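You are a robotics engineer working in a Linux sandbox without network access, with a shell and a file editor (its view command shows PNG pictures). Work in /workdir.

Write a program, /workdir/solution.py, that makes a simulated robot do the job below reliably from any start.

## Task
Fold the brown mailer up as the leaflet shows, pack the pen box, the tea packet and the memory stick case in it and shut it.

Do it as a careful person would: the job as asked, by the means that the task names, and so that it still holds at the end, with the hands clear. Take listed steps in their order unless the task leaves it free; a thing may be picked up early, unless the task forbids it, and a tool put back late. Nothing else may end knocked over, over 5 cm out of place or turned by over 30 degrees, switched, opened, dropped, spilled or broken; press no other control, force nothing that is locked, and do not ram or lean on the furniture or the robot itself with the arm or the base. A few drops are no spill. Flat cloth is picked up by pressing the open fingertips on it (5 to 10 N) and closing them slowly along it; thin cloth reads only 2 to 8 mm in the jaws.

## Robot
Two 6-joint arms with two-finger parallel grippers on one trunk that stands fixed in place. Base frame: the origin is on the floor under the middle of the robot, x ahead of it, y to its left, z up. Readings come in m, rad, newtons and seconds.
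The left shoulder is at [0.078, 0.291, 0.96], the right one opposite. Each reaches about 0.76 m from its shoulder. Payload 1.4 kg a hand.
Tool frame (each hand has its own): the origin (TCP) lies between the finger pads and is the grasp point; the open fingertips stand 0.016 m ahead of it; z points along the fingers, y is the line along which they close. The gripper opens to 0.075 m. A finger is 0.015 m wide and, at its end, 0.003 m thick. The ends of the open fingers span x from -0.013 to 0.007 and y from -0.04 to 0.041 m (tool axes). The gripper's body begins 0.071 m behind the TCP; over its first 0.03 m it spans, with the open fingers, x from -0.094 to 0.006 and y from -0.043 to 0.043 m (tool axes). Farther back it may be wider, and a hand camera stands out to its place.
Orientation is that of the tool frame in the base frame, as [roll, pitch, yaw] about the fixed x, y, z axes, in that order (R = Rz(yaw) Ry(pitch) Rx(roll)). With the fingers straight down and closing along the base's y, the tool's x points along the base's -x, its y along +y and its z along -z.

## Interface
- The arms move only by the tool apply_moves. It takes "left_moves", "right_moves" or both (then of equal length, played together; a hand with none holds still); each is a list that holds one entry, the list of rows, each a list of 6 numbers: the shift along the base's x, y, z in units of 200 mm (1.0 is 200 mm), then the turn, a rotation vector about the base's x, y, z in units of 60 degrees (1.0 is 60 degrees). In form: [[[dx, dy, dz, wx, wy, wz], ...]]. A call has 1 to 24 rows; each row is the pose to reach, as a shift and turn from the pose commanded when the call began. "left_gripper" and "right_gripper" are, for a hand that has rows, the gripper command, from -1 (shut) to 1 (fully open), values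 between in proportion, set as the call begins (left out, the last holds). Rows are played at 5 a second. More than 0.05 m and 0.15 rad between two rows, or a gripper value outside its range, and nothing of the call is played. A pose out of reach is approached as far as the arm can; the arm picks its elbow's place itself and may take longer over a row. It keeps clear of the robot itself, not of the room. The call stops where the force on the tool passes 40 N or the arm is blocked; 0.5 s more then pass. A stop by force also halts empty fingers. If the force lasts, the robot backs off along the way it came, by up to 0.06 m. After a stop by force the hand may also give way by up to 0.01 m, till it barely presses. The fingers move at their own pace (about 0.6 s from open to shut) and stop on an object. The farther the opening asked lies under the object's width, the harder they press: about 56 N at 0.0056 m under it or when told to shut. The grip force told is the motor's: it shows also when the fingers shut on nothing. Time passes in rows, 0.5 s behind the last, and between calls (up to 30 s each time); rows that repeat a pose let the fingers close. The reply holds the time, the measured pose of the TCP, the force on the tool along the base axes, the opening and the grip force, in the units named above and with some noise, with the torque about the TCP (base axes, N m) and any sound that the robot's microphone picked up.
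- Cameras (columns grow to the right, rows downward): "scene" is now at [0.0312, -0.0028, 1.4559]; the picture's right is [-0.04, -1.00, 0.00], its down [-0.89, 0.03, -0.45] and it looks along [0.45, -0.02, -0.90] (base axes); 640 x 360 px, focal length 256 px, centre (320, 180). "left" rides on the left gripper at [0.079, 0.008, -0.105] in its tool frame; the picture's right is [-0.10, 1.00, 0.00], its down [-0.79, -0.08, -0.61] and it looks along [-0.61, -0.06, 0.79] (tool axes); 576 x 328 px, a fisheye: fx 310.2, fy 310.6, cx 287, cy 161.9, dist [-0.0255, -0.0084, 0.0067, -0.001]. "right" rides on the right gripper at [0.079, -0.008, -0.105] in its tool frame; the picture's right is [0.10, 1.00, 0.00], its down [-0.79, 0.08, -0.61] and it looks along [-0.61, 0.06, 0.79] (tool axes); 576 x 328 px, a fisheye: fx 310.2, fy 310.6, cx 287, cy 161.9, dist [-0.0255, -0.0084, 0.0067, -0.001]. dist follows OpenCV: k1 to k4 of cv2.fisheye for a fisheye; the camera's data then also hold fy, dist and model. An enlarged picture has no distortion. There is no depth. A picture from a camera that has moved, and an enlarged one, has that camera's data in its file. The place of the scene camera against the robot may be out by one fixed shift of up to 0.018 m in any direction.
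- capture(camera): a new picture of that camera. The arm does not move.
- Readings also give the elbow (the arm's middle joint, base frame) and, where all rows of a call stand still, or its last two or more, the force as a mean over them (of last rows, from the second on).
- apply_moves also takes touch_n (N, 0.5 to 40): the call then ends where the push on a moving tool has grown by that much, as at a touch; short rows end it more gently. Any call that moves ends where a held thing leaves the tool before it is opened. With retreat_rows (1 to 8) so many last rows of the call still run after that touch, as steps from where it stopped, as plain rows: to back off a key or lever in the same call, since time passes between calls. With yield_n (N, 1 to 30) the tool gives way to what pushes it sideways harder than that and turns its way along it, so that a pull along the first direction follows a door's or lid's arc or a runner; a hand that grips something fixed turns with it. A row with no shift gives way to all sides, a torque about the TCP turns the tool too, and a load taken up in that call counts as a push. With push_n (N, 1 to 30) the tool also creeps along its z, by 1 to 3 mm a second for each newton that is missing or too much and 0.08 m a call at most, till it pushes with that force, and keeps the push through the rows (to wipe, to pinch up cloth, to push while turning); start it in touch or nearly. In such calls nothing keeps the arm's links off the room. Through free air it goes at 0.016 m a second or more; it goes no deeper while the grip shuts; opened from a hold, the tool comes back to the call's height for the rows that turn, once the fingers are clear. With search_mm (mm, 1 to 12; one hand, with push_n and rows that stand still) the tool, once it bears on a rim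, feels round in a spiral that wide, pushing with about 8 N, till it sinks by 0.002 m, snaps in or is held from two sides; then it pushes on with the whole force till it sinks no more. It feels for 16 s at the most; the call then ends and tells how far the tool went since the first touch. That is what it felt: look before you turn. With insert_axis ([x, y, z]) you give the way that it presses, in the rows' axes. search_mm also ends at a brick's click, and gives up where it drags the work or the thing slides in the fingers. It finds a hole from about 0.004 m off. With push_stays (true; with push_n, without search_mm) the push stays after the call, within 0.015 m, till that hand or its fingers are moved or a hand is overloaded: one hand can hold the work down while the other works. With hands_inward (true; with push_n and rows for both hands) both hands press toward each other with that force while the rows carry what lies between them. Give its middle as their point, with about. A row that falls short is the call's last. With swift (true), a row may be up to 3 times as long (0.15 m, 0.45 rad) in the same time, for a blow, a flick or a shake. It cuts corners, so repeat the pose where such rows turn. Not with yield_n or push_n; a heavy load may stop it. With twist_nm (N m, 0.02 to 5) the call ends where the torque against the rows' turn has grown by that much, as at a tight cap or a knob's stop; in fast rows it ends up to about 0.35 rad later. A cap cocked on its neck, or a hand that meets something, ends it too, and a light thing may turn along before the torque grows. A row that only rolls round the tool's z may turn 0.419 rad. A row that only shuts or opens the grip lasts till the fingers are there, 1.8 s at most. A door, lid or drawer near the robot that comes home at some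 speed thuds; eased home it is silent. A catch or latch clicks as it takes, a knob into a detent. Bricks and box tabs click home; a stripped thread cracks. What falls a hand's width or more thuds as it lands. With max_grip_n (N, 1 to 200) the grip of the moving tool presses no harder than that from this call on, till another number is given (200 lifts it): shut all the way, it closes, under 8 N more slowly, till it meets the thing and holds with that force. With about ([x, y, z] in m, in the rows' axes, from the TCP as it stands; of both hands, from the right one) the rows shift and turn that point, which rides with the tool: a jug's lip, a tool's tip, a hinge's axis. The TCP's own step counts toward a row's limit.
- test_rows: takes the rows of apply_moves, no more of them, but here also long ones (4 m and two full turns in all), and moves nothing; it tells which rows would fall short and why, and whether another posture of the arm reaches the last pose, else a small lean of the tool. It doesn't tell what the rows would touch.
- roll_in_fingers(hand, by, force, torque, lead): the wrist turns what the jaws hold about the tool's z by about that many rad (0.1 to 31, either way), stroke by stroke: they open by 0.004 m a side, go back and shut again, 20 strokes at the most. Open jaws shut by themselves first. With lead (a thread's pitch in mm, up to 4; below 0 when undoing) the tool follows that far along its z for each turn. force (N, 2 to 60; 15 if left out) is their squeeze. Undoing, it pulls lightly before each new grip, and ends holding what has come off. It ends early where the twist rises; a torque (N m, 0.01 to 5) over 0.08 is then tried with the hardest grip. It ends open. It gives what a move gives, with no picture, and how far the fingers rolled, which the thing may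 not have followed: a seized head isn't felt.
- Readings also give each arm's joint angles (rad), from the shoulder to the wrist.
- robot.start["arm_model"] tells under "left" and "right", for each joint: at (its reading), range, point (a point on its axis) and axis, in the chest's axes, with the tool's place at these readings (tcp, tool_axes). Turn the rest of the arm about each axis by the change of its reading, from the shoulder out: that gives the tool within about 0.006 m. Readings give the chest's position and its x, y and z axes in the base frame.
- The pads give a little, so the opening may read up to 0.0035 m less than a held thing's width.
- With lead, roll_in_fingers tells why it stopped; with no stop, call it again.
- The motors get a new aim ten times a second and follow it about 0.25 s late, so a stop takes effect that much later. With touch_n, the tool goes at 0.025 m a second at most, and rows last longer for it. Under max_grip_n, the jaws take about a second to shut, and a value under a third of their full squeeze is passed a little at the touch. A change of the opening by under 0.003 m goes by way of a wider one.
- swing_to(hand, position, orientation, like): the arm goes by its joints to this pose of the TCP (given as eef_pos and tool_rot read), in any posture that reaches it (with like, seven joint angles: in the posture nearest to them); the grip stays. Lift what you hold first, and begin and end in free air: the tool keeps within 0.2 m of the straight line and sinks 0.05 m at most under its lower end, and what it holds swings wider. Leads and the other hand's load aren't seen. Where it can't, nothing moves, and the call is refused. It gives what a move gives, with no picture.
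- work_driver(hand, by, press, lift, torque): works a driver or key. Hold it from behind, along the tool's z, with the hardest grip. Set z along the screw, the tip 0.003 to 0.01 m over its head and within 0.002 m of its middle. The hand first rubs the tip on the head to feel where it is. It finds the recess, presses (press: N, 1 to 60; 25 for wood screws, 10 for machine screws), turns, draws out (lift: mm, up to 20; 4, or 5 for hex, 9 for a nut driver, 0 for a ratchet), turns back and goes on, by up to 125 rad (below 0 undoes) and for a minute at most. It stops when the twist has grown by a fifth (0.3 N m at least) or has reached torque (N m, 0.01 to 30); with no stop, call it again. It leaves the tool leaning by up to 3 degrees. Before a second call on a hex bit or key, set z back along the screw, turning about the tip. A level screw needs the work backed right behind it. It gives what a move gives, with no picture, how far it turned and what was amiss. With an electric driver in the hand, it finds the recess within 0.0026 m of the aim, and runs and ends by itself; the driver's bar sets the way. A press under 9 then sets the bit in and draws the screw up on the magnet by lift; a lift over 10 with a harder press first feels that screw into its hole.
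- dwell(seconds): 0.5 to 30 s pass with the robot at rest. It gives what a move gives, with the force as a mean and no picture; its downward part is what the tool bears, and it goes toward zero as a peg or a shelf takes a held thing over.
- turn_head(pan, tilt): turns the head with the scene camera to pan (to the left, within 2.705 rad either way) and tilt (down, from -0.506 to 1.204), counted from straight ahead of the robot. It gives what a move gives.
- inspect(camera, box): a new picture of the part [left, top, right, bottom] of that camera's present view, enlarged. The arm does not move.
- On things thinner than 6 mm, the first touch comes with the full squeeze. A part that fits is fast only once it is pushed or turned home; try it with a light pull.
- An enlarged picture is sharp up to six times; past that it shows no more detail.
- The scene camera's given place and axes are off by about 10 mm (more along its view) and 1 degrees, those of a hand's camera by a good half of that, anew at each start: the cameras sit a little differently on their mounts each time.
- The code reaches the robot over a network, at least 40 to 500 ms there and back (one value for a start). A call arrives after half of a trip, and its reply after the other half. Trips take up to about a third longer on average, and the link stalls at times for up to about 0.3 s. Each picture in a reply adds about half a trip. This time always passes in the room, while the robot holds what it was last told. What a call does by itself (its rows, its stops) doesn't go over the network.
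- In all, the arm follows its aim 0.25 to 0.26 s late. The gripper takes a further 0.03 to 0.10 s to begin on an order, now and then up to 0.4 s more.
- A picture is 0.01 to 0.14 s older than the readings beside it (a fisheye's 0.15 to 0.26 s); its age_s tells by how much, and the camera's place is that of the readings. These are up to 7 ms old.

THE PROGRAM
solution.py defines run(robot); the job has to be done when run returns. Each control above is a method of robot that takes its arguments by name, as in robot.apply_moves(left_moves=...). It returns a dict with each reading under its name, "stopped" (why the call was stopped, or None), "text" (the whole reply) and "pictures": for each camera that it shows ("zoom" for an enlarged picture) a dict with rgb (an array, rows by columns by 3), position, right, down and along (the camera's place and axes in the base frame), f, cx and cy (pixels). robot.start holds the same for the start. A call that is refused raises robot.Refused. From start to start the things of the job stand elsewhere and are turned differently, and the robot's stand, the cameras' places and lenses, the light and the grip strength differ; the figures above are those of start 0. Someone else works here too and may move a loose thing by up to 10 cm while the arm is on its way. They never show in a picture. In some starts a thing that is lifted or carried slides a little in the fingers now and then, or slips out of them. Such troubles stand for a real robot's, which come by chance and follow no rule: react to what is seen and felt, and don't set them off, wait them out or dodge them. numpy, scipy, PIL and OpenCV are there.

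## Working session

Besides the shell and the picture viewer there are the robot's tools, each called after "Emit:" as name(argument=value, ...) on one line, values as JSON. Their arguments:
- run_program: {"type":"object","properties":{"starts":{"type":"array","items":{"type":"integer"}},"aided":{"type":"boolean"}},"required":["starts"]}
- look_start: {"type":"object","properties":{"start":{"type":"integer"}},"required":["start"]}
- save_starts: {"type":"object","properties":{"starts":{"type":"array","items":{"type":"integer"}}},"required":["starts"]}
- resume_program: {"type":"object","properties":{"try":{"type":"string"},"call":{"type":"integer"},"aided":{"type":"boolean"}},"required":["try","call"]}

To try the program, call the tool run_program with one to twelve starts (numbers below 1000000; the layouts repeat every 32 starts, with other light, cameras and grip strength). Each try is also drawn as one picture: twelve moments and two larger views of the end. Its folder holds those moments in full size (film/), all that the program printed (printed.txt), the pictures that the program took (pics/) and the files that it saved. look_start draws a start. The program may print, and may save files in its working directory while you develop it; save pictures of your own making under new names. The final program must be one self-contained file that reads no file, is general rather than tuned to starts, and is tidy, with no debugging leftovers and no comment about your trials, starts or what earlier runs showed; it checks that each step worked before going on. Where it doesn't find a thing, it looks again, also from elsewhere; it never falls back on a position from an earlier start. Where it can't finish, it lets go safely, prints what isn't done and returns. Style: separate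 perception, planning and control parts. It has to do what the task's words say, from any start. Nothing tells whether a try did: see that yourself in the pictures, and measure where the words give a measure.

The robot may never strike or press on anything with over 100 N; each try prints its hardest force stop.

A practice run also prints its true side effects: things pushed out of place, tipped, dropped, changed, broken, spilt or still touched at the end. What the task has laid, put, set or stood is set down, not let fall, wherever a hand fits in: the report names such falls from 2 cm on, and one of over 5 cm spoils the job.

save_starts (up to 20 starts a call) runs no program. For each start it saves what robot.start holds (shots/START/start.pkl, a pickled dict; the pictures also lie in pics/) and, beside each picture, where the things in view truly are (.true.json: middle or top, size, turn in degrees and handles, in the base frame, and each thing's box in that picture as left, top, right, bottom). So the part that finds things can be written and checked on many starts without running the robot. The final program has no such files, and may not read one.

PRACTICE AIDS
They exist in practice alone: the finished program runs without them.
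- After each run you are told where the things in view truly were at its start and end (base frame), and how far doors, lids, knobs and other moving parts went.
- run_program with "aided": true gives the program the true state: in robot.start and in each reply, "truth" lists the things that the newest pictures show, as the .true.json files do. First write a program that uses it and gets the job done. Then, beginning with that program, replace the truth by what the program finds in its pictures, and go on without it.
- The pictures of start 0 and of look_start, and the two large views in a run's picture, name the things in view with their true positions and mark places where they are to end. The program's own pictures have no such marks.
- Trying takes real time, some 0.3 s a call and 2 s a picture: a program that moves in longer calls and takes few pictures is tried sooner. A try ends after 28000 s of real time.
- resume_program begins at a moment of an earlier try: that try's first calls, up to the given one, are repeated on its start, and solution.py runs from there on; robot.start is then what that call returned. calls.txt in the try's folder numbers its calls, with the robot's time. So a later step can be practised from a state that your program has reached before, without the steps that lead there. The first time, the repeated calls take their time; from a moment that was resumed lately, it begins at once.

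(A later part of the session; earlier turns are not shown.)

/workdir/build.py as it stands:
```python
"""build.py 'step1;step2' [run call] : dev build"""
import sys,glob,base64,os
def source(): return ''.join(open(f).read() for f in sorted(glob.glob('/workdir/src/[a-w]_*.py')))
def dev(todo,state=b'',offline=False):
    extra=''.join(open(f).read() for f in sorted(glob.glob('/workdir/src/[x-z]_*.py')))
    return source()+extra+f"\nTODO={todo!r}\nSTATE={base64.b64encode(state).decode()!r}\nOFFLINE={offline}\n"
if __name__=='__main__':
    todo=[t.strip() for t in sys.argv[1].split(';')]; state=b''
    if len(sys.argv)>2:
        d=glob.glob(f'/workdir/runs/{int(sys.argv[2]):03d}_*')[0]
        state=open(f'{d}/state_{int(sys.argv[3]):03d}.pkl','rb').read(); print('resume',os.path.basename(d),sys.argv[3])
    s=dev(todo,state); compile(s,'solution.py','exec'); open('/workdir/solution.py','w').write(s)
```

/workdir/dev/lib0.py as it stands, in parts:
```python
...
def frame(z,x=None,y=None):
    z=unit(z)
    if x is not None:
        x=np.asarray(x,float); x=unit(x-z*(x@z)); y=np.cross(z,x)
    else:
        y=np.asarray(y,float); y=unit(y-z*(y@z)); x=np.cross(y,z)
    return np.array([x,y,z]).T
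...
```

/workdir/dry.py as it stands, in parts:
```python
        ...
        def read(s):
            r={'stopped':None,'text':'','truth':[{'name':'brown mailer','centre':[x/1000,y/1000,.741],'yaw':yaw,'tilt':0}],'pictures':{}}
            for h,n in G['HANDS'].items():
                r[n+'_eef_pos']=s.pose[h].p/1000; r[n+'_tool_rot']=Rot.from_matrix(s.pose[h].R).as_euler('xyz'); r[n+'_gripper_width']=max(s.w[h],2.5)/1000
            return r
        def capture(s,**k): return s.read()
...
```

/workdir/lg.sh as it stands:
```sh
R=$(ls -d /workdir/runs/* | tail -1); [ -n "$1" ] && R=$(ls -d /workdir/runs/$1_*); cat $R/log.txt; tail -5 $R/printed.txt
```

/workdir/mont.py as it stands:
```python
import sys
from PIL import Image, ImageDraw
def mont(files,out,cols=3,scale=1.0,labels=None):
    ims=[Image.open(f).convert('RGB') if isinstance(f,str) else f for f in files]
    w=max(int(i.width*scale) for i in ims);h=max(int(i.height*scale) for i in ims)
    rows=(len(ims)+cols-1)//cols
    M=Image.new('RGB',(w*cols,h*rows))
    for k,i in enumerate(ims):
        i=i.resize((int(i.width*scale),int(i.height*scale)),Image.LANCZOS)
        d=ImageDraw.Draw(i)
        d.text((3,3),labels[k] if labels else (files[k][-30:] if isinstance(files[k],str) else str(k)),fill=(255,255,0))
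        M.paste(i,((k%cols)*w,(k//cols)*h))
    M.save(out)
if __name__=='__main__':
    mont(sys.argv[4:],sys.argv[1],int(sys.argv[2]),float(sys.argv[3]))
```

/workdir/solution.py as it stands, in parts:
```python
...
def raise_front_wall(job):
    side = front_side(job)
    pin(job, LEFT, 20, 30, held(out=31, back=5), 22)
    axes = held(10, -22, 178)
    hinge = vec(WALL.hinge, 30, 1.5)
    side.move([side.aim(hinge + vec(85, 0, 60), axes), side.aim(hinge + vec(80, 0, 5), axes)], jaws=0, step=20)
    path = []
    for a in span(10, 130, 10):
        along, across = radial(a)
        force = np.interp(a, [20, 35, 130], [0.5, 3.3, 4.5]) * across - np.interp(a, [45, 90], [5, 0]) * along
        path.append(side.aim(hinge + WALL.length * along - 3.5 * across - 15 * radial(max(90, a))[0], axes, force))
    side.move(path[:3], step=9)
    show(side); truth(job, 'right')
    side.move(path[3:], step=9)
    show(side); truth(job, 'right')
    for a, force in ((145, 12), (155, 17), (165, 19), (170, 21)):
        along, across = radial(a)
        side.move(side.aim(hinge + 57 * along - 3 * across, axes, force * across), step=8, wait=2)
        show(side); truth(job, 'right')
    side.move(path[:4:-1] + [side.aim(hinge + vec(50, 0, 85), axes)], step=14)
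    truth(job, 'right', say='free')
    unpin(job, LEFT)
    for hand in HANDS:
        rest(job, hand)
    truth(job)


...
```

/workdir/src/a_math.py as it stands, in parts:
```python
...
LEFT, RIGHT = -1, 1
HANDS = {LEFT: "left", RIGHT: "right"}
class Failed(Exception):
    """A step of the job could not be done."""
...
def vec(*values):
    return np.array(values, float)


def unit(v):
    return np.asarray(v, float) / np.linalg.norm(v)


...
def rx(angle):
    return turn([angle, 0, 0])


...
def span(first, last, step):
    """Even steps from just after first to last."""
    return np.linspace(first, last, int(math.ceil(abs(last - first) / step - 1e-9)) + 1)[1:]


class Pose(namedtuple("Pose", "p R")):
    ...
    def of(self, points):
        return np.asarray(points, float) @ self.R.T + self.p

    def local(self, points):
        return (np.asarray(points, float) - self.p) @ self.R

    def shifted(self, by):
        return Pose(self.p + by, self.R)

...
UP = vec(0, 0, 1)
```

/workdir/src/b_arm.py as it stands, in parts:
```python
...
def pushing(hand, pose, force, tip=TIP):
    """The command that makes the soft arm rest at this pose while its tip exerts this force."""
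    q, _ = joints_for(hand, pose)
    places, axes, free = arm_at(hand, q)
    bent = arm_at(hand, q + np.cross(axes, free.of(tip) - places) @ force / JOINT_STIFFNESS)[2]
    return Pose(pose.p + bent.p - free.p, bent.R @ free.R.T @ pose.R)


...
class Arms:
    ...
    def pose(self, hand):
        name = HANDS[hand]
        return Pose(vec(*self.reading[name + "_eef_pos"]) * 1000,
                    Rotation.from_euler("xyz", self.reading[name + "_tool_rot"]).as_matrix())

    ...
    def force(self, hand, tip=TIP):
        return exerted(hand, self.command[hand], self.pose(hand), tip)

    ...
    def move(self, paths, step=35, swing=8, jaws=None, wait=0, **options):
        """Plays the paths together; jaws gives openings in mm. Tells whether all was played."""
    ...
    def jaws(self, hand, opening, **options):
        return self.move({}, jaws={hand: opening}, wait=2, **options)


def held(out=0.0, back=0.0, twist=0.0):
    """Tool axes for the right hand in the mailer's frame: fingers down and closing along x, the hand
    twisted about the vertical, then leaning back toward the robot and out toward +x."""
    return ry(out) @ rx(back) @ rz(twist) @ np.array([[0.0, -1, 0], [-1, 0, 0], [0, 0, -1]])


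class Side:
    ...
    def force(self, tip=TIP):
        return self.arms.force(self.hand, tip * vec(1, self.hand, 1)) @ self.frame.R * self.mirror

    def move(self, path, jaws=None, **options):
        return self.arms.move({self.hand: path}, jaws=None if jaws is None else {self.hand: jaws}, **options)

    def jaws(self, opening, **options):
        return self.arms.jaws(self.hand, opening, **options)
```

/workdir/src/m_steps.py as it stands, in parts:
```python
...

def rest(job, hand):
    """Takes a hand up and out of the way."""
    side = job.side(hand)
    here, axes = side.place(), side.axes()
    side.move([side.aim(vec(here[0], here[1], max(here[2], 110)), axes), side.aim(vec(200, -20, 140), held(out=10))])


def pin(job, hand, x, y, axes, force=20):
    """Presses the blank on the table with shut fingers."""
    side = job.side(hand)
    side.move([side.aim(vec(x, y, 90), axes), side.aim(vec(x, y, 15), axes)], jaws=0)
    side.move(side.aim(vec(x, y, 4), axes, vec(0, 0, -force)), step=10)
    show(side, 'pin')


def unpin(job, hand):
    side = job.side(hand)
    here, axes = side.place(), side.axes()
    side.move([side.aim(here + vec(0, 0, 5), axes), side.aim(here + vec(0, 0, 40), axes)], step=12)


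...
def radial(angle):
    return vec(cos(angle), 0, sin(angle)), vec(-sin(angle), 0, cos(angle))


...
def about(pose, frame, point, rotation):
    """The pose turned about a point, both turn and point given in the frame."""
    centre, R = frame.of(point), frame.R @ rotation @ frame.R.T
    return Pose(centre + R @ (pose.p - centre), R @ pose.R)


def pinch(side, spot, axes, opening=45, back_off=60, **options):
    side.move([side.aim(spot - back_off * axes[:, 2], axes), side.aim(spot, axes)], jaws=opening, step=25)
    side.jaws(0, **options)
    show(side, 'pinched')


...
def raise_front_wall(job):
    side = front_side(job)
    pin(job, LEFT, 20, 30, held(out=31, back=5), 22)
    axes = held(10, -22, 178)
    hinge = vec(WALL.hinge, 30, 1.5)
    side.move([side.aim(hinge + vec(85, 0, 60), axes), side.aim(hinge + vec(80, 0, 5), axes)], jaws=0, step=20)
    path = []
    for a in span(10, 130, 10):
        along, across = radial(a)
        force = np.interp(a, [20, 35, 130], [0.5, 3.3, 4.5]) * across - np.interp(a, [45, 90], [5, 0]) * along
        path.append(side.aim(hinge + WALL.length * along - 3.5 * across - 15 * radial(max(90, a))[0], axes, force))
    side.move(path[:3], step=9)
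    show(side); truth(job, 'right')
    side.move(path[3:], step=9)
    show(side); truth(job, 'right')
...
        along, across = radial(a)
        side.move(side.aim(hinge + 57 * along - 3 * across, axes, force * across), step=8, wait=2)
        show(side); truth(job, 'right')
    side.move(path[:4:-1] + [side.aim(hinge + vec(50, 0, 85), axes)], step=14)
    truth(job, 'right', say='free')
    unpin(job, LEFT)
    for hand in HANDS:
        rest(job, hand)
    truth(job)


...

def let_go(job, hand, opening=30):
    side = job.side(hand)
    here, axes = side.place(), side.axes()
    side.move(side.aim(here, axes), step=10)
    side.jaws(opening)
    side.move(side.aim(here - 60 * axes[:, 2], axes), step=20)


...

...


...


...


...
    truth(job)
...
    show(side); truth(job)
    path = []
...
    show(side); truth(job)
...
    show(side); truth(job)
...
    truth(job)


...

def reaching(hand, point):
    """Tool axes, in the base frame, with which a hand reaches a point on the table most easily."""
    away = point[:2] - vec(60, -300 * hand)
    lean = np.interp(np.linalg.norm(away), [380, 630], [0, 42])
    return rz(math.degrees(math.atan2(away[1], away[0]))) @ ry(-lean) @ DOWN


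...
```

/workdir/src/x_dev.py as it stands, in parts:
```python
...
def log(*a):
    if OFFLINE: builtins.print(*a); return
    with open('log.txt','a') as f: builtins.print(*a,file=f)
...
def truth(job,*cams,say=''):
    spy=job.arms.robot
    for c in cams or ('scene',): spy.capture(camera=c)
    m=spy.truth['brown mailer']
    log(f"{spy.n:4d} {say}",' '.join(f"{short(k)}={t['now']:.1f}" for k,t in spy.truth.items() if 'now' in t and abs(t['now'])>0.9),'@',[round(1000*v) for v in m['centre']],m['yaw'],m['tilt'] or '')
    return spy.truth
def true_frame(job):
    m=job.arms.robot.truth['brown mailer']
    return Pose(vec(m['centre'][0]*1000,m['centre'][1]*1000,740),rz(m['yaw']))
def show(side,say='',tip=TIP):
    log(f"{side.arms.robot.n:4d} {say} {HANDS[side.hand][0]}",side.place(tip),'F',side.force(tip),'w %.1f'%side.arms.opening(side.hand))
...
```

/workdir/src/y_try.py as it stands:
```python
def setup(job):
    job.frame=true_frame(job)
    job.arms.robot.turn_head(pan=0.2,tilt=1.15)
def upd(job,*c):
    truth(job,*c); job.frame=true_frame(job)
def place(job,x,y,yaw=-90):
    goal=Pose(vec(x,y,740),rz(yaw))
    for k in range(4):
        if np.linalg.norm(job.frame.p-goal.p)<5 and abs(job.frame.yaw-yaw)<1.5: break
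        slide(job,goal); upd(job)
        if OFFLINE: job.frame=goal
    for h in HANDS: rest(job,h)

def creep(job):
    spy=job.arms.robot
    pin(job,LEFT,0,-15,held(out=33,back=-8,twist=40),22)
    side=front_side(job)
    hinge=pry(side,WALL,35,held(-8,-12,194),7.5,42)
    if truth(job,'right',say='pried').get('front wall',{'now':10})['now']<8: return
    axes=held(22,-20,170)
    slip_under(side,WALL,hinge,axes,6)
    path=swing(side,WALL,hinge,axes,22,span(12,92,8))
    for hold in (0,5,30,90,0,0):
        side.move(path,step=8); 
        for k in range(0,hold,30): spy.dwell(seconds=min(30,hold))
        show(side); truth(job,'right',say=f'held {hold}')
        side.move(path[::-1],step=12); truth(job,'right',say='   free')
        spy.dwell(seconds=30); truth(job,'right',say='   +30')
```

```bash
cd /workdir && python3 - <<'E'
s=open('src/m_steps.py').read()
a=s.index('def reaching(')
s=s[:a]+'''INNER_TIP = vec(0, 39, 16)


def strip_end(outer, bend):
    """Where a side strip ends when its outer wall stands at one angle and the rest is bent by another."""
    return (vec(95.7, 0, 1.5) + 71.3 * radial(outer)[0] + 6.6 * radial(outer + bend / 2)[0]
            + 68.4 * radial(outer + bend)[0])


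def behind_strip(outer, bend, lean, depth=18):
    """Where a fingertip goes to carry the strip's end, and the way it pushes."""
    along, across = radial(outer + bend)
    return strip_end(outer, bend) - 3.5 * across - depth * radial(max(100 - lean, outer + bend))[0], across


def crease_strip(job, hand):
    """Lifts the mailer by its pinched front wall, slips a finger under a side strip and bends that up."""
    side, holder = job.side(hand), job.side(-hand)
    holding, level = job.arms.command[-hand], job.arms.pose(-hand)
    axes = held(out=44, back=18)
    job.arms.move({-hand: [level, level.shifted(38 * UP)],
                   hand: [side.aim(vec(265, 0, 90), axes), side.aim(vec(262, 0, 8), axes)]}, jaws={hand: 0}, step=25)
    truth(job)
    side.move(side.aim(vec(222, 0, 4), axes), step=12)
    holder.move([level, holding], step=10)
    show(side); truth(job)
    path = []
    for outer in span(0, 92, 8):
        bend = np.interp(outer, [0, 25, 90], [0, 22, 32])
        point, across = behind_strip(outer, bend, 44)
        path.append(side.aim(point, axes, np.interp(outer, [0, 20, 80, 92], [0.5, 1.2, 1.5, 2.5]) * across
                             - np.interp(outer, [20, 45], [1.5, 0]) * radial(outer)[0]))
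    side.move(path[:4], step=12)
    show(side); truth(job)
    side.move(path[4:], step=12, wait=2)
    show(side); truth(job)
    side.move(path[:4:-1] + [side.aim(vec(235, 0, 95), axes), side.aim(vec(235, 0, 170), axes)], step=20)
    truth(job)


def bearing(job, hand, pose, force, point):
    """The command with which a hand that holds the mailer presses it down at a point."""
    return pushing(hand, pose, -force * UP, pose.local(job.frame.of(point)))


def raise_back_wall(job):
    """Swings the back wall up by its left ear, which pivots in a light grip, and keeps it there."""
    side = job.side(LEFT)
    pin(job, RIGHT, 35, -12, held(out=14, back=22), 16)
    hinge, grip = vec(92.5, 54, 1.5), vec(0, 46, 28)
    pad = vec(0, 0, 0)
    pinch(side, hinge + grip - vec(0, 0, 16), held(out=5, back=5), back_off=55, max_grip_n=12)
    path = [side.aim(hinge + rx(a) @ grip, held(out=5, back=5 + 0.46 * a),
                     np.interp(a, [0, 13, 90], [0, 3.5, 4.5]) * unit(rx(a + 90) @ grip), pad) for a in span(0, 88, 8)]
    for part in (path[:4], path[4:8], path[8:]):
        side.move(part, step=9)
        show(side, tip=pad); truth(job)
    side.jaws(0, max_grip_n=200)
    job.held = job.arms.pose(LEFT)
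    side.move(bearing(job, LEFT, job.held, 14, vec(-35, 37, 0)), step=10)
    truth(job)
    unpin(job, RIGHT)
    rest(job, RIGHT)
    for _ in range(4):
        error = 88 - truth(job).get('back wall', {'now': 88})['now']
        if abs(error) < 1.5:
            break
        job.frame = true_frame(job)
        side.move(about(job.arms.command[LEFT], job.frame, vec(0, 54, 0), rx(error)), step=10)


def roll(job, hand):
    """Stands a side wall up, rolls its inner wall over the ears and squeezes the tabs home."""
    side = job.side(hand)

    def aim(outer, bend, lean, opening, force=2.0):
        point, across = behind_strip(outer, bend, lean)
        return side.aim(point, held(out=lean, back=30), force * across, vec(0, opening / 2 + 1.5, 16))

    first = aim(38, 5, 15, 75, 0)
    side.move([first.shifted(70 * UP), first], jaws=75, step=30)
    side.move([aim(a, np.interp(a, [45, 90], [8, 30]), 15, 75, np.interp(a, [45, 70], [0, 1.5])) for a in span(38, 90, 9)], step=12)
    show(side, tip=INNER_TIP); truth(job)
    for opening, bends, leans in ((75, (30, 80), (15, 20)), (62, (80, 115), (20, 10)), (46, (115, 145), (10, 4)),
                                  (28, (145, 165), (4, 0))):
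        side.move([aim(90, b, np.interp(b, bends, leans), opening) for b in span(*bends, 9)], jaws=opening, step=9)
        show(side, tip=vec(0, opening / 2 + 1.5, 16)); truth(job, 'scene', HANDS[hand])
    side.move(side.aim(vec(92.4, 0, 24), held(back=30)), jaws=0, wait=5, max_grip_n=200)
    show(side); truth(job, 'scene', HANDS[hand])
    side.jaws(30)
    side.move(side.aim(vec(92.4, -30, 110), held(back=30)), step=20)
    truth(job, 'scene', HANDS[hand])


'''+s[a:]
s=s.replace("for a, force in ((145, 12), (155, 17), (165, 19), (170, 21)):","for a, force in ((145, 12), (155, 17), (163, 18)):")
open('src/m_steps.py','w').write(s)
E
T='upd(job);pinch_front_wall(job,LEFT);upd(job);crease_strip(job,RIGHT);let_go(job,LEFT);rest(job,LEFT);upd(job);raise_back_wall(job);upd(job);roll(job,RIGHT)'
python3 dry.py "$T" 420,55,-90 375,55,-90 392,58,-99; python3 build.py "$T" 39 141
```

```text
POSE (420.0, 55.0, -90.0)
POSE (375.0, 55.0, -90.0)
POSE (392.0, 58.0, -99.0)
resume 039_start9 141
```

Emit:
resume_program(try="039_start9", call=141, aided=true)

```text
start 9: the program ran to its end; ended at 312 s after 68 calls; force stops 2, the hardest at 55 N; side effects: mailer front is still touched; mailer left front ear is still touched; mailer left back ear is still touched; mailer left side is still touched; picture: runs/040_start9/film.png
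truly, at the start (base frame, m): brown mailer middle [0.386, 0.118, 0.741], turned -95.0 degrees; pen box middle [0.492, -0.293, 0.748], turned -81.0 degrees; brown mailer inside top [0.39, 0.118, 0.743], turned -95.0 degrees; tea packet middle [0.329, -0.28, 0.748], turned 95.0 degrees; memory stick case middle [0.601, -0.323, 0.748], turned 50.0 degrees; brown mailer right front ear middle [0.288, 0.01, 0.741], turned to -0.0 degrees (shut 90.0, open 0.0); brown mailer front wall middle [0.297, 0.126, 0.741], turned to 0.0 degrees (shut 90.0, open 0.0); brown mailer right inner wall middle [0.368, -0.089, 0.741], turned to 0.0 degrees (shut 90.0, open 0.0); brown mailer right outer wall middle [0.375, -0.013, 0.741], turned to -0.0 degrees (shut 90.0, open 0.0); brown mailer right wall top middle [0.372, -0.051, 0.741], turned to 0.0 degrees (shut 90.0, open 0.0); brown mailer right back ear middle [0.464, -0.005, 0.741], turned to 0.0 degrees (shut 90.0, open 0.0); brown mailer left front ear middle [0.308, 0.242, 0.741], turned to -0.0 degrees (shut 90.0, open 0.0); brown mailer back wall middle [0.475, 0.111, 0.741], turned to -0.0 degrees (shut 90.0, open 0.0); brown mailer left outer wall middle [0.397, 0.249, 0.741], turned to -0.0 degrees (shut 90.0, open 0.0); brown mailer left wall top middle [0.4, 0.288, 0.741], turned to 0.0 degrees (shut 90.0, open 0.0); brown mailer left back ear middle [0.483, 0.227, 0.741], turned to 0.0 degrees (shut 90.0, open 0.0)
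truly, at the end (base frame, m): brown mailer middle [0.338, 0.1, 0.751], turned -100.0 degrees; pen box middle [0.492, -0.293, 0.748], turned -81.0 degrees; brown mailer inside top [0.342, 0.099, 0.753], turned -100.0 degrees; tea packet middle [0.329, -0.28, 0.748], turned 95.0 degrees; memory stick case middle [0.601, -0.323, 0.748], turned 50.0 degrees; brown mailer left back ear middle [0.423, 0.176, 0.798], turned to 91.8 degrees (shut 90.0, open 0.0); brown mailer right front ear middle [0.287, 0.016, 0.779], turned to 94.9 degrees (shut 90.0, open 0.0); brown mailer left lid wing middle [0.513, 0.178, 0.825], turned to 0.1 degrees (shut 90.0, open 0.0); brown mailer back wall middle [0.421, 0.084, 0.776], turned to 25.1 degrees (shut 90.0, open 0.0); brown mailer left outer wall middle [0.362, 0.229, 0.754], turned to -0.2 degrees (shut 90.0, open 0.0); brown mailer right wall top middle [0.305, -0.057, 0.786], turned to -0.4 degrees (shut 90.0, open 0.0); brown mailer right outer wall middle [0.313, -0.024, 0.766], turned to 32.9 degrees (shut 90.0, open 0.0); brown mailer left front ear middle [0.318, 0.192, 0.784], turned to 100.6 degrees (shut 90.0, open 0.0); brown mailer right inner wall middle [0.297, -0.089, 0.805], turned to -0.2 degrees (shut 90.0, open 0.0); brown mailer left wall top middle [0.369, 0.267, 0.755], turned to 0.2 degrees (shut 90.0, open 0.0); brown mailer front wall middle [0.28, 0.109, 0.779], turned to 87.2 degrees (shut 90.0, open 0.0)
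truly, parts that move: brown mailer right front ear turns from 90 (shut) to 0 (open) degrees: -0 at the start, -78.8 to 172 on the way, 94.9 at the end; brown mailer front wall turns from 90 (shut) to 0 (open) degrees: 0 at the start, 0 to 161.8 on the way, 87.2 at the end; brown mailer right inner wall turns from 90 (shut) to 0 (open) degrees: 0 at the start, -0.2 to 11.4 on the way, -0.2 at the end; brown mailer right outer wall turns from 90 (shut) to 0 (open) degrees: -0 at the start, -0 to 90.5 on the way, 32.9 at the end; brown mailer right wall top turns from 90 (shut) to 0 (open) degrees: 0 at the start, -0.4 to 13 on the way, -0.4 at the end; brown mailer right back ear turns from 90 (shut) to 0 (open) degrees: 0 at the start, 0 to 84.5 on the way, 84.4 at the end; brown mailer left front ear turns from 90 (shut) to 0 (open) degrees: -0 at the start, -78.8 to 172 on the way, 100.6 at the end; brown mailer back wall turns from 90 (shut) to 0 (open) degrees: -0 at the start, -0.3 to 42.9 on the way, 25.1 at the end
```

```bash
cd /workdir && sh lg.sh | cut -c1-200
```

```text
== upd(job)
 142  Rfe=94.9 FW=91.8 Rbe=84.5 Lfe=95.2 Lbe=87.1 @ [392, 60, 741] -99.0 
   state 142
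== pinch_front_wall(job,LEFT)
 144 wall pinched l [ 46.5 -53.9  44. ] F [-0.   0.1 -0.9] w 2.0
 145 wall held l [ 47.5 -55.   42. ] F [  0.2  -0.2 -10.9] w 2.0
 146  Rfe=94.8 FW=88.5 Rbe=84.5 Lfe=95.2 Lbe=87.1 @ [393, 56, 742] -102.0 
   state 146
== upd(job)
 147  Rfe=94.8 FW=88.5 Rbe=84.5 Lfe=95.2 Lbe=87.1 @ [393, 56, 742] -102.0 
   state 147
== crease_strip(job,RIGHT)
 149  Rfe=94.8 FW=83.9 Rbe=84.5 Lfe=95.2 Lbe=87.1 @ [389, 58, 769] -102.0 5
 151  r [227.2   1.5   1.7] F [-3.   0.3 -1.3] w 0.0
 152  Rfe=94.8 FW=89.6 Riw=3.3 Row=4.9 Rwt=3.6 Rbe=84.5 Lfe=95.2 Lbe=87.1 @ [390, 62, 742] -102.0 
 153  r [193.7   2.4  80.9] F [ 0.3 -0.9  1.8] w 0.0
 154  Rfe=94.8 FW=89.8 Riw=9.4 Row=31.2 Rwt=10.2 Rbe=84.5 Lfe=95.2 Lbe=87.1 @ [390, 62, 742] -102.0 
 155  r [ 66.4  -2.2 123.8] F [-3.4  0.7 -2.7] w 0.0
 156  Rfe=94.8 FW=89.8 Riw=11.4 Row=90.5 Rwt=13.0 Rbe=84.5 Lfe=95.2 Lbe=87.1 @ [390, 62, 742] -102.0 
 158  Rfe=94.8 FW=89.8 Riw=1.4 Row=44.1 Rwt=1.3 Rbe=84.5 Lfe=95.2 Lbe=87.1 @ [390, 62, 742] -102.0 
   state 158
== let_go(job,LEFT)
   state 161
== rest(job,LEFT)
   state 162
== upd(job)
 163  Rfe=94.8 FW=89.7 Riw=1.4 Row=44.1 Rwt=1.3 Rbe=84.4 Lfe=95.2 Lbe=87.1 @ [390, 62, 742] -102.0 
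   state 163
== raise_back_wall(job)
 165 pin r [ 46.6 -21.4   2.7] F [ -2.3   1.8 -19.9] w 0.0
 167 pinched l [ 90.5 100.3  14. ] F [ 0.4 -0.  -0.1] w 3.1
 168  l [97.9 78.5 42.2] F [-0.7 -4.5  4.7] w 3.9
 169  Rfe=94.8 FW=88.0 Riw=1.3 Row=43.2 Rwt=1.2 Rbe=84.4 Lfe=95.2 BW=14.3 Lbe=88.6 @ [386, 66, 742] -98.0 
 170  l [104.3  53.   51. ] F [-2.1 -7.2  3.5] w 4.2
 171  Rfe=94.8 FW=86.8 Riw=1.3 Row=42.5 Rwt=1.2 Rbe=84.4 Lfe=95.2 BW=30.1 Lbe=88.5 @ [380, 71, 741] -94.0 
 172  l [104.2  38.9  54.6] F [-2.5 -7.5 -0.4] w 3.8
 173  Rfe=94.8 FW=86.6 Riw=1.3 Row=42.5 Rwt=1.2 Rbe=84.4 Lfe=95.2 BW=42.9 Lbe=87.5 @ [379, 71, 741] -94.0 
 176  Rfe=94.8 FW=86.6 Riw=1.3 Row=42.5 Rwt=1.2 Rbe=84.4 Lfe=95.2 BW=42.1 Lbe=87.4 @ [379, 71, 741] -94.0 
 179  Rfe=87.9 FW=92.6 Riw=1.1 Row=41.2 Rwt=1.1 Rbe=84.4 Lfe=95.0 BW=21.5 Lbe=92.9 @ [341, 96, 742] -102.0 
  !! 180 left hand out of reach, approached as far as the arm can: row 5 (row 5: joint 4 at its end (1 is at the shoulder); short by 0.004 m and 0.122 rad) | stopped in row 5 (left hand): the force on
 181  Rfe=87.9 FW=88.2 Riw=1.0 Row=41.2 Rwt=1.0 Rbe=84.4 Lfe=104.4 BW=24.0 Lbe=93.2 @ [339, 98, 743] -101.0 1
  !! 182 left hand out of reach, approached as far as the arm can: row 2 (row 2: joint 4 at its end (1 is at the shoulder); short by 0.01 m and 0.192 rad) | stopped in row 3 (left hand): the force on 
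 183  Rfe=87.9 FW=88.2 Riw=1.0 Row=41.2 Rwt=1.0 Rbe=84.4 Lfe=101.9 BW=24.0 Lbe=92.4 @ [338, 99, 751] -100.0 8
  !! 184 left hand out of reach, approached as far as the arm can: row 1 (row 1: joint 4 at its end (1 is at the shoulder); short by 0.009 m and 0.14 rad)
 185  Rfe=87.9 FW=88.2 Riw=1.0 Row=41.2 Rbe=84.4 Lfe=101.9 BW=24.0 Lbe=92.4 @ [338, 99, 751] -100.0 8
  !! 186 left hand out of reach, approached as far as the arm can: row 1 (row 1: joint 4 at its end (1 is at the shoulder); short by 0.01 m and 0.14 rad)
   state 186
== upd(job)
 187  Rfe=87.9 FW=88.2 Riw=1.0 Row=41.2 Rbe=84.4 Lfe=101.9 BW=24.0 Lbe=92.4 @ [338, 99, 751] -101.0 8
   state 187
== roll(job,RIGHT)
 189  r [ 69.7  -0.6 124.2] F [-0.1 -0.3  0.3] w 74.6
 190  Rfe=87.9 FW=88.2 Row=32.9 Rbe=84.4 Lfe=103.0 BW=24.2 Lbe=92.5 @ [338, 100, 751] -100.0 8
 191  r [51.1 -3.2 79.4] F [-0.1 -0.3  0.1] w 74.6
 193  Rfe=87.9 FW=88.2 Row=32.9 Rbe=84.4 Lfe=103.0 BW=24.2 Lbe=92.5 @ [338, 100, 751] -100.0 8
  !! 194 right hand out of reach, approached as far as the arm can: row 3 (row 3: the arm would meet the robot's body; short by 0.006 m and 0.035 rad)
 194  r [52.8 -4.4 60. ] F [0. 0. 0.] w 61.8
 196  Rfe=87.9 FW=88.2 Row=32.9 Rbe=84.4 Lfe=103.0 BW=24.2 Lbe=92.4 @ [338, 100, 751] -100.0 8
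  !! 197 right hand out of reach, approached as far as the arm can: row 1 (row 1: the arm would meet the robot's body; short by 0.008 m and 0.052 rad)
 197  r [60.4 -3.9 58.3] F [0. 0. 0.] w 45.5
 199  Rfe=87.9 FW=88.2 Row=32.9 Rbe=84.4 Lfe=103.0 BW=24.2 Lbe=92.4 @ [338, 100, 751] -100.0 8
  !! 200 right hand out of reach, approached as far as the arm can: row 1 (row 1: the arm would meet the robot's body; short by 0.007 m and 0.052 rad)
 200  r [69.2 -3.9 56.3] F [0. 0. 0.] w 27.5
 202  Rfe=87.9 FW=88.2 Row=32.9 Rbe=84.4 Lfe=103.0 BW=24.2 Lbe=92.4 @ [338, 100, 751] -100.0 8
  !! 203 right hand out of reach, approached as far as the arm can: row 1 (row 1: the arm would meet the robot's body; short by 0.015 m and 0.105 rad)
 203  r [85.1 -4.  52.9] F [0. 0. 0.] w 3.9
 205  Rfe=95.5 FW=87.3 Row=32.9 Rbe=84.4 Lfe=100.7 BW=25.1 Lbe=91.8 @ [338, 100, 751] -100.0 7
 209  Rfe=94.9 FW=87.2 Row=32.9 Rbe=84.4 Lfe=100.6 BW=25.1 Lbe=91.8 @ [338, 100, 751] -100.0 7
   state 209
```

```bash
cd /workdir && python3 - <<'E'
s=open('src/m_steps.py').read()
a=s.index('def raise_back_wall('); b=s.index('def roll(')
s=s[:a]+'''def raise_back_wall(job):
    """Swings the back wall up by its left ear, in strokes with a new grip each, and keeps it there."""
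    side = job.side(LEFT)
    pin(job, RIGHT, 30, -5, held(out=14, back=22), 14)
    hinge = vec(92.5, 54, 1.5)
    angle = 0
    for goal in (56, 82, 88):
        pinch(side, hinge + rx(angle) @ vec(0, 38, 18), held(out=3, back=-2), opening=30, back_off=45, max_grip_n=200)
        start = job.arms.command[LEFT]
        path = [about(start, job.frame, vec(0, 54, 1.5), rx(a)) for a in span(0, goal - angle + 2, 6)]
        side.move(path, step=12, wait=1)
        show(side); truth(job)
        if goal < 88:
            rest_angle = 0.57 * (goal - 13)
            side.move(path[:int((rest_angle - angle) / 6):-1] + [about(start, job.frame, vec(0, 54, 1.5), rx(rest_angle - angle))], step=14)
            let_go(job, LEFT, 30, 35)
            angle = rest_angle
            upd(job); side = job.side(LEFT)
    side.move(bearing(job, LEFT, job.arms.pose(LEFT), 14, vec(-35, 37, 0)), step=10)
    truth(job)
    unpin(job, RIGHT)
    rest(job, RIGHT, 190)
    for _ in range(4):
        error = 88 - truth(job).get('back wall', {'now': 88})['now']
        if abs(error) < 1.5:
            break
        if abs(error) > 15:
            raise Failed("the back wall is not up")
        job.frame = true_frame(job)
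        side.move(about(job.arms.command[LEFT], job.frame, vec(0, 54, 0), rx(error)), step=10)


'''+s[b:]
s=s.replace('''def let_go(job, hand, opening=30):''','''def let_go(job, hand, opening=30, back_off=60):''').replace("side.move(side.aim(here - 60 * axes[:, 2], axes), step=20)","side.move(side.aim(here - back_off * axes[:, 2], axes), step=20)")
s=s.replace('''def rest(job, hand):''','''def rest(job, hand, height=140):''').replace("max(here[2], 110)), axes), side.aim(vec(200, -20, 140), held(out=10))])","max(here[2], height - 30)), axes), side.aim(vec(220, -20, height), held(out=10))])")
open('src/m_steps.py','w').write(s)
s=open('src/x_dev.py').read()
s=s.replace("            return r\n        return call","            if r.get('stopped') and name=='apply_moves' and 'touch_n' not in k: raise RuntimeError('stopped')\n            return r\n        return call")
open('src/x_dev.py','w').write(s)
E
T='upd(job);raise_back_wall(job);upd(job);roll(job,RIGHT)'
python3 dry.py "$T" 420,55,-90 375,55,-90 390,62,-102; python3 build.py "$T" 40 163
```

```text
POSE (420.0, 55.0, -90.0)
**pinch:1<raise_back_wall:7                          margin 0.02 lreach gap 75 ('rail', 'base') axes 200 plate 117 table 63
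**pinch:2<raise_back_wall:7                          margin 0.10 lreach gap 88 ('rail', 'rail') axes 212 plate 117 table 63
POSE (375.0, 55.0, -90.0)
POSE (390.0, 62.0, -102.0)
**pinch:1<raise_back_wall:7                          margin 0.05 lreach gap 75 ('rail', 'base') axes 200 plate 75 table 63
**pinch:2<raise_back_wall:7                          margin 0.13 lreach gap 88 ('rail', 'rail') axes 212 plate 75 table 63
**roll:9                                             margin 0.43 r3 gap 257 ('base', 'rail') axes 384 plate 21 table 39
**roll:10                                            margin 0.46 r3 gap 136 ('f+', 'rail') axes 267 plate 22 table 39
resume 040_start9 163
```

Emit:
resume_program(try="040_start9", call=163, aided=true)

```text
start 9: the program ran to its end; ended at 327 s after 55 calls; force stops 0; side effects: mailer left back ear is still touched; picture: runs/041_start9/film.png
truly, at the start (base frame, m): brown mailer middle [0.386, 0.118, 0.741], turned -95.0 degrees; pen box middle [0.492, -0.293, 0.748], turned -81.0 degrees; brown mailer inside top [0.39, 0.118, 0.743], turned -95.0 degrees; tea packet middle [0.329, -0.28, 0.748], turned 95.0 degrees; memory stick case middle [0.601, -0.323, 0.748], turned 50.0 degrees; brown mailer right front ear middle [0.288, 0.01, 0.741], turned to -0.0 degrees (shut 90.0, open 0.0); brown mailer front wall middle [0.297, 0.126, 0.741], turned to 0.0 degrees (shut 90.0, open 0.0); brown mailer right inner wall middle [0.368, -0.089, 0.741], turned to 0.0 degrees (shut 90.0, open 0.0); brown mailer right outer wall middle [0.375, -0.013, 0.741], turned to -0.0 degrees (shut 90.0, open 0.0); brown mailer right wall top middle [0.372, -0.051, 0.741], turned to 0.0 degrees (shut 90.0, open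 0.0); brown mailer right back ear middle [0.464, -0.005, 0.741], turned to 0.0 degrees (shut 90.0, open 0.0); brown mailer left front ear middle [0.308, 0.242, 0.741], turned to -0.0 degrees (shut 90.0, open 0.0); brown mailer back wall middle [0.475, 0.111, 0.741], turned to -0.0 degrees (shut 90.0, open 0.0); brown mailer left outer wall middle [0.397, 0.249, 0.741], turned to -0.0 degrees (shut 90.0, open 0.0); brown mailer left wall top middle [0.4, 0.288, 0.741], turned to 0.0 degrees (shut 90.0, open 0.0); brown mailer left back ear middle [0.483, 0.227, 0.741], turned to 0.0 degrees (shut 90.0, open 0.0)
truly, at the end (base frame, m): brown mailer middle [0.4, 0.064, 0.741], turned -109.0 degrees; pen box middle [0.492, -0.293, 0.748], turned -81.0 degrees; brown mailer inside top [0.404, 0.063, 0.743], turned -109.0 degrees; tea packet middle [0.329, -0.28, 0.748], turned 95.0 degrees; memory stick case middle [0.601, -0.323, 0.748], turned 50.0 degrees; brown mailer left back ear middle [0.46, 0.141, 0.776], turned to 89.3 degrees (shut 90.0, open 0.0); brown mailer left front ear middle [0.402, 0.159, 0.776], turned to 95.0 degrees (shut 90.0, open 0.0); brown mailer right inner wall middle [0.366, -0.034, 0.812], turned to 58.2 degrees (shut 90.0, open 0.0); brown mailer left outer wall middle [0.444, 0.188, 0.742], turned to 0.0 degrees (shut 90.0, open 0.0); brown mailer right wall top middle [0.354, -0.067, 0.8], turned to 56.3 degrees (shut 90.0, open 0.0); brown mailer right front ear middle [0.341, -0.013, 0.776], turned to 88.8 degrees (shut 90.0, open 0.0); brown mailer left lid wing middle [0.49, 0.15, 0.864], turned to 0.1 degrees (shut 90.0, open 0.0); brown mailer right lid wing middle [0.416, -0.059, 0.864], turned to 1.2 degrees (shut 90.0,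 open 0.0); brown mailer left wall top middle [0.457, 0.225, 0.742], turned to 0.2 degrees (shut 90.0, open 0.0); brown mailer right outer wall middle [0.361, -0.047, 0.769], turned to 51.3 degrees (shut 90.0, open 0.0); brown mailer back wall middle [0.452, 0.046, 0.777], turned to 89.0 degrees (shut 90.0, open 0.0)
truly, parts that move: brown mailer right front ear turns from 90 (shut) to 0 (open) degrees: -0 at the start, -0 to 94.9 on the way, 88.8 at the end; brown mailer front wall turns from 90 (shut) to 0 (open) degrees: 0 at the start, 0 to 91.8 on the way, 89.7 at the end; brown mailer right inner wall turns from 90 (shut) to 0 (open) degrees: 0 at the start, 0 to 109.1 on the way, 58.2 at the end; brown mailer right outer wall turns from 90 (shut) to 0 (open) degrees: -0 at the start, -0 to 90.5 on the way, 51.3 at the end; brown mailer right wall top turns from 90 (shut) to 0 (open) degrees: 0 at the start, -0.2 to 99.4 on the way, 56.3 at the end; brown mailer right back ear turns from 90 (shut) to 0 (open) degrees: 0 at the start, 0 to 90.1 on the way, 89.5 at the end; brown mailer left front ear turns from 90 (shut) to 0 (open) degrees: -0 at the start, -0 to 95.2 on the way, 95 at the end; brown mailer back wall turns from 90 (shut) to 0 (open) degrees: -0 at the start, -0.3 to 89 on the way, 89 at the end
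```

```bash
cd /workdir && sh lg.sh | cut -c1-200
```

```text
== upd(job)
 164  Rfe=94.8 FW=89.7 Riw=1.4 Row=44.1 Rwt=1.3 Rbe=84.4 Lfe=95.2 Lbe=87.1 @ [390, 62, 742] -102.0 
   state 164
== raise_back_wall(job)
 166 pin r [ 40.2 -13.4   3.2] F [ -2.2   1.7 -17.6] w 0.1
 168 pinched l [89.9 93.1 23.1] F [ 0.4  0.1 -1. ] w 2.2
 169  l [88.3 60.7 50.6] F [ 0.1  5.1 -4.8] w 2.2
 170  Rfe=94.8 FW=89.7 Riw=1.3 Row=43.5 Rwt=1.2 Rbe=84.4 Lfe=95.2 BW=56.9 Lbe=88.6 @ [392, 63, 741] -103.0 
 175  Rfe=94.8 FW=89.7 Riw=1.3 Row=43.5 Rwt=1.2 Rbe=84.4 Lfe=95.2 BW=22.0 Lbe=89.0 @ [394, 63, 741] -104.0 
 177 pinched l [89.2 82.8 36.6] F [ 0.5  0.  -0.9] w 2.3
 178  l [88.2 42.5 48.6] F [ 0.3  4.6 -4.4] w 2.0
 179  Rfe=94.8 FW=89.7 Riw=1.3 Row=43.4 Rwt=1.2 Rbe=84.4 Lfe=95.2 BW=80.7 Lbe=87.9 @ [396, 62, 741] -105.0 
 184  Rfe=94.8 FW=89.7 Riw=1.3 Row=43.4 Rwt=1.2 Rbe=84.4 Lfe=95.1 BW=33.5 Lbe=87.9 @ [397, 62, 741] -106.0 
 186 pinched l [90.1 72.9 39.6] F [ 0.4  0.2 -0.1] w 2.2
 187  l [89.8 37.2 43.9] F [ 0.3  3.2 -3.5] w 2.1
 188  Rfe=94.8 FW=89.7 Riw=1.3 Row=43.4 Rwt=1.2 Rbe=84.4 Lfe=95.1 BW=83.5 Lbe=86.4 @ [397, 62, 741] -106.0 
 190  Rfe=94.8 FW=89.7 Riw=1.3 Row=43.4 Rwt=1.2 Rbe=84.4 Lfe=95.1 BW=84.0 Lbe=86.3 @ [397, 62, 741] -106.0 
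 193  Rfe=94.8 FW=89.7 Riw=1.2 Row=43.4 Rwt=1.2 Rbe=84.4 Lfe=95.1 BW=84.0 Lbe=86.3 Rw=1.2 @ [398, 62, 741] -106.0 
 195  Rfe=94.8 FW=89.7 Riw=1.2 Row=43.4 Rwt=1.2 Rbe=84.4 Lfe=95.1 BW=88.4 Lbe=87.7 Rw=1.2 @ [400, 63, 741] -108.0 
   state 195
== upd(job)
 196  Rfe=94.8 FW=89.7 Riw=1.2 Row=43.4 Rwt=1.2 Rbe=84.4 Lfe=95.1 BW=88.4 Lbe=87.7 Rw=1.2 @ [400, 63, 741] -108.0 
   state 196
== roll(job,RIGHT)
 198  r [ 71.2  -0.3 126.5] F [-1.5  0.3 -1.5] w 74.4
 199  Rfe=94.8 FW=89.7 Riw=12.5 Row=90.4 Rwt=14.2 Rbe=84.4 Lfe=95.1 BW=88.5 Lbe=87.8 Rw=1.2 @ [400, 63, 741] -108.0 
 200  r [45.8 -1.2 88.4] F [-1.5  0.5 -2.8] w 74.8
 202  Rfe=94.8 FW=89.7 Riw=13.2 Row=90.3 Rwt=62.4 Rbe=90.1 Lfe=95.1 BW=88.5 Lbe=87.9 Rw=1.2 @ [400, 63, 741] -108.0 
 203  r [47.2 -1.  57.3] F [ 0.1  0.4 -2.6] w 61.7
 205  Rfe=94.7 FW=89.7 Riw=15.2 Row=90.3 Rwt=99.2 Rbe=90.1 Lfe=95.1 BW=88.5 Lbe=87.9 Rw=1.2 @ [400, 63, 741] -108.0 
 206  r [58.4  2.3 37.6] F [ 1.3 -0.1 -2. ] w 45.8
 208  Rfe=94.2 FW=89.7 Riw=43.9 Row=90.3 Rwt=99.3 Rbe=90.0 Lfe=95.1 BW=88.5 Lbe=87.9 Rw=1.2 @ [400, 63, 741] -108.0 
 209  r [69.8  2.1 30.7] F [ 1.7  0.2 -2.1] w 28.0
 211  Rfe=93.2 FW=89.7 Riw=61.2 Row=90.3 Rwt=99.1 Rbe=89.8 Lfe=95.1 BW=88.5 Lbe=87.9 Rw=1.2 @ [400, 63, 741] -108.0 
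 212  r [90.  -0.4 30.6] F [-0.6  1.1 -3.2] w 9.2
 214  Rfe=89.5 FW=89.7 Riw=109.1 Row=89.9 Rwt=71.0 Rbe=89.5 Lfe=95.0 BW=88.9 Lbe=89.3 Rw=1.2 @ [400, 64, 741] -109.0 
 218  Rfe=88.8 FW=89.7 Riw=58.2 Row=51.3 Rwt=56.3 Rbe=89.5 Lfe=95.0 BW=89.0 Lbe=89.3 Rw=1.2 @ [400, 64, 741] -109.0 
   state 218
```

```bash
cd /workdir && ls runs/041_start9/pics | grep png | tail -8; python3 - <<'E'
from PIL import Image
import glob
fs=sorted(glob.glob('runs/041_start9/pics/*right.png'))[-3:-1]
from mont import mont
mont([Image.open(f).crop((140,20,440,250)) for f in fs],'v/a.png',2,2.0)
E
```

```text
244_scene.png
245_right.png
247_scene.png
248_right.png
250_scene.png
251_right.png
254_scene.png
255_right.png
```

View /workdir/v/a.png

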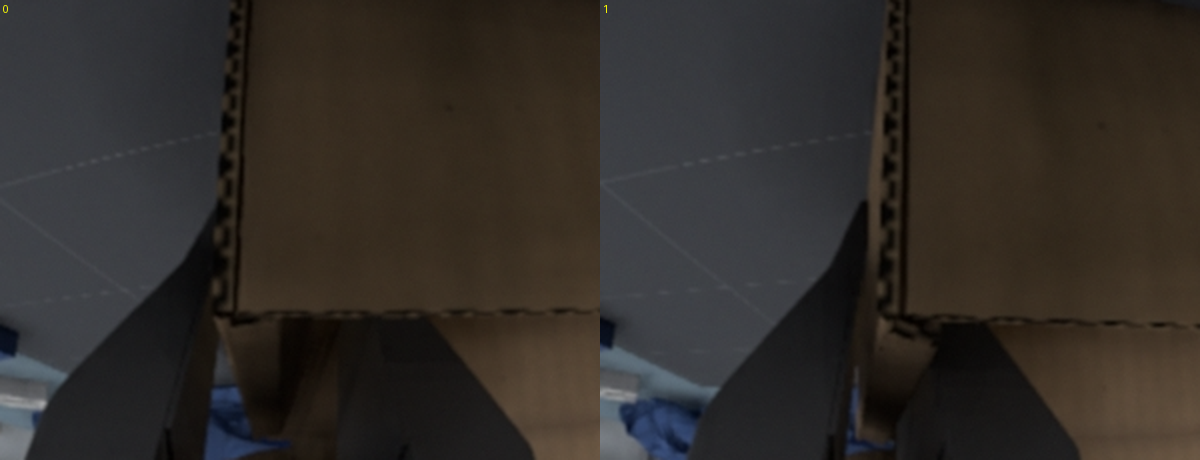

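```bash
cd /workdir && python3 - <<'E'
s=open('src/m_steps.py').read()
a=s.index("    side.move(side.aim(vec(92.4, 0, 24), held(back=30)), jaws=0"); b=s.index('def reaching(')
s=s[:a]+'\n\n'+s[b:]
s=s.replace("        show(side, tip=vec(0, opening / 2 + 1.5, 16)); truth(job, 'scene', HANDS[hand])\n","    show(side, tip=vec(0, opening / 2 + 1.5, 16)); truth(job, HANDS[hand])\n")
open('src/m_steps.py','w').write(s)
s=open('src/y_try.py').read()
s=s[:s.index('def creep')]+'''def tabs(job,hand):
    side=job.side(hand)
    def rep(say):
        t=truth_quiet(job,HANDS[hand]); n=HANDS[hand]
        log(job.arms.robot.n,say,*['%.1f'%t[n+k]['now'] for k in(' outer wall',' wall top',' inner wall') if n+k in t],'w %.1f'%job.arms.opening(hand),'g',job.arms.reading[n+'_grasp_force'],side.place(),side.force())
    for w in (21,17,13.5,10):
        side.move(side.aim(vec(97.5-w/2,0,24),held(back=30)),jaws=w,wait=3); rep(w)
    for g in (5,10):
        side.move(side.aim(vec(92.4,0,24),held(back=30)),jaws=0,wait=8,max_grip_n=g); rep(('g',g))
        side.move(side.aim(vec(92.4,0,24),held(back=30),vec(0,0,-15)),step=8,wait=2); rep('down')
        side.move(side.aim(vec(92.4,0,24),held(back=30)),step=10)
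    side.jaws(30,max_grip_n=200); rep('open')
def truth_quiet(job,*cams):
    for c in cams: job.arms.robot.capture(camera=c)
    return job.arms.robot.truth
'''
open('src/y_try.py','w').write(s)
E
T='upd(job);roll(job,RIGHT);tabs(job,RIGHT)'
python3 build.py "$T" 41 196
```

```text
resume 041_start9 196
```

Emit:
resume_program(try="041_start9", call=196, aided=true)

```text
start 9: the program ran to its end; ended at 325 s after 14 calls; force stops 0; side effects: mailer left back ear is still touched; mailer right side is still touched; mailer right inner is still touched; picture: runs/042_start9/film.png
truly, at the start (base frame, m): brown mailer middle [0.386, 0.118, 0.741], turned -95.0 degrees; pen box middle [0.492, -0.293, 0.748], turned -81.0 degrees; brown mailer inside top [0.39, 0.118, 0.743], turned -95.0 degrees; tea packet middle [0.329, -0.28, 0.748], turned 95.0 degrees; memory stick case middle [0.601, -0.323, 0.748], turned 50.0 degrees; brown mailer right front ear middle [0.288, 0.01, 0.741], turned to -0.0 degrees (shut 90.0, open 0.0); brown mailer front wall middle [0.297, 0.126, 0.741], turned to 0.0 degrees (shut 90.0, open 0.0); brown mailer right inner wall middle [0.368, -0.089, 0.741], turned to 0.0 degrees (shut 90.0, open 0.0); brown mailer right outer wall middle [0.375, -0.013, 0.741], turned to -0.0 degrees (shut 90.0, open 0.0); brown mailer right wall top middle [0.372, -0.051, 0.741], turned to 0.0 degrees (shut 90.0, open 0.0); brown mailer right back ear middle [0.464, -0.005, 0.741], turned to 0.0 degrees (shut 90.0, open 0.0); brown mailer left front ear middle [0.308, 0.242, 0.741], turned to -0.0 degrees (shut 90.0, open 0.0); brown mailer back wall middle [0.475, 0.111, 0.741], turned to -0.0 degrees (shut 90.0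, open 0.0); brown mailer left outer wall middle [0.397, 0.249, 0.741], turned to -0.0 degrees (shut 90.0, open 0.0); brown mailer left wall top middle [0.4, 0.288, 0.741], turned to 0.0 degrees (shut 90.0, open 0.0); brown mailer left back ear middle [0.483, 0.227, 0.741], turned to 0.0 degrees (shut 90.0, open 0.0)
truly, at the end (base frame, m): brown mailer middle [0.403, 0.063, 0.743], turned -109.0 degrees; pen box middle [0.492, -0.293, 0.748], turned -81.0 degrees; brown mailer inside top [0.407, 0.062, 0.745], turned -109.0 degrees; tea packet middle [0.329, -0.28, 0.748], turned 95.0 degrees; memory stick case middle [0.601, -0.323, 0.748], turned 50.0 degrees; brown mailer right inner wall middle [0.374, -0.019, 0.781], turned to 104.0 degrees (shut 90.0, open 0.0); brown mailer right outer wall middle [0.371, -0.028, 0.778], turned to 89.6 degrees (shut 90.0, open 0.0); brown mailer left back ear middle [0.462, 0.141, 0.779], turned to 89.3 degrees (shut 90.0, open 0.0); brown mailer right front ear middle [0.344, -0.015, 0.776], turned to 89.5 degrees (shut 90.0, open 0.0); brown mailer right wall top middle [0.371, -0.025, 0.815], turned to 70.9 degrees (shut 90.0, open 0.0); brown mailer right back ear middle [0.401, -0.035, 0.778], turned to 89.5 degrees (shut 90.0, open 0.0); brown mailer left front ear middle [0.403, 0.158, 0.777], turned to 95.1 degrees (shut 90.0, open 0.0); brown mailer left outer wall middle [0.446, 0.187, 0.743], turned to 0.0 degrees (shut 90.0, open 0.0); brown mailer left lid wing middle [0.491, 0.15, 0.867], turned to 0.1 degrees (shut 90.0, open 0.0); brown mailer left wall top middle [0.459, 0.224, 0.744], turned to 0.2 degrees (shut 90.0, open 0.0); brown mailer back wall middle [0.454, 0.045, 0.78], turned to 88.4 degrees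 (shut 90.0, open 0.0)
truly, parts that move: brown mailer right front ear turns from 90 (shut) to 0 (open) degrees: -0 at the start, -0 to 94.8 on the way, 89.5 at the end; brown mailer front wall turns from 90 (shut) to 0 (open) degrees: 0 at the start, 0 to 89.7 on the way, 89.7 at the end; brown mailer right inner wall turns from 90 (shut) to 0 (open) degrees: 0 at the start, 0 to 104 on the way, 104 at the end; brown mailer right outer wall turns from 90 (shut) to 0 (open) degrees: -0 at the start, -0 to 90.4 on the way, 89.6 at the end; brown mailer right wall top turns from 90 (shut) to 0 (open) degrees: 0 at the start, 0 to 98.3 on the way, 70.9 at the end; brown mailer right back ear turns from 90 (shut) to 0 (open) degrees: 0 at the start, 0 to 90.1 on the way, 89.5 at the end; brown mailer left front ear turns from 90 (shut) to 0 (open) degrees: -0 at the start, -0 to 95.2 on the way, 95.1 at the end; brown mailer back wall turns from 90 (shut) to 0 (open) degrees: -0 at the start, -0.3 to 88.6 on the way, 88.4 at the end
```

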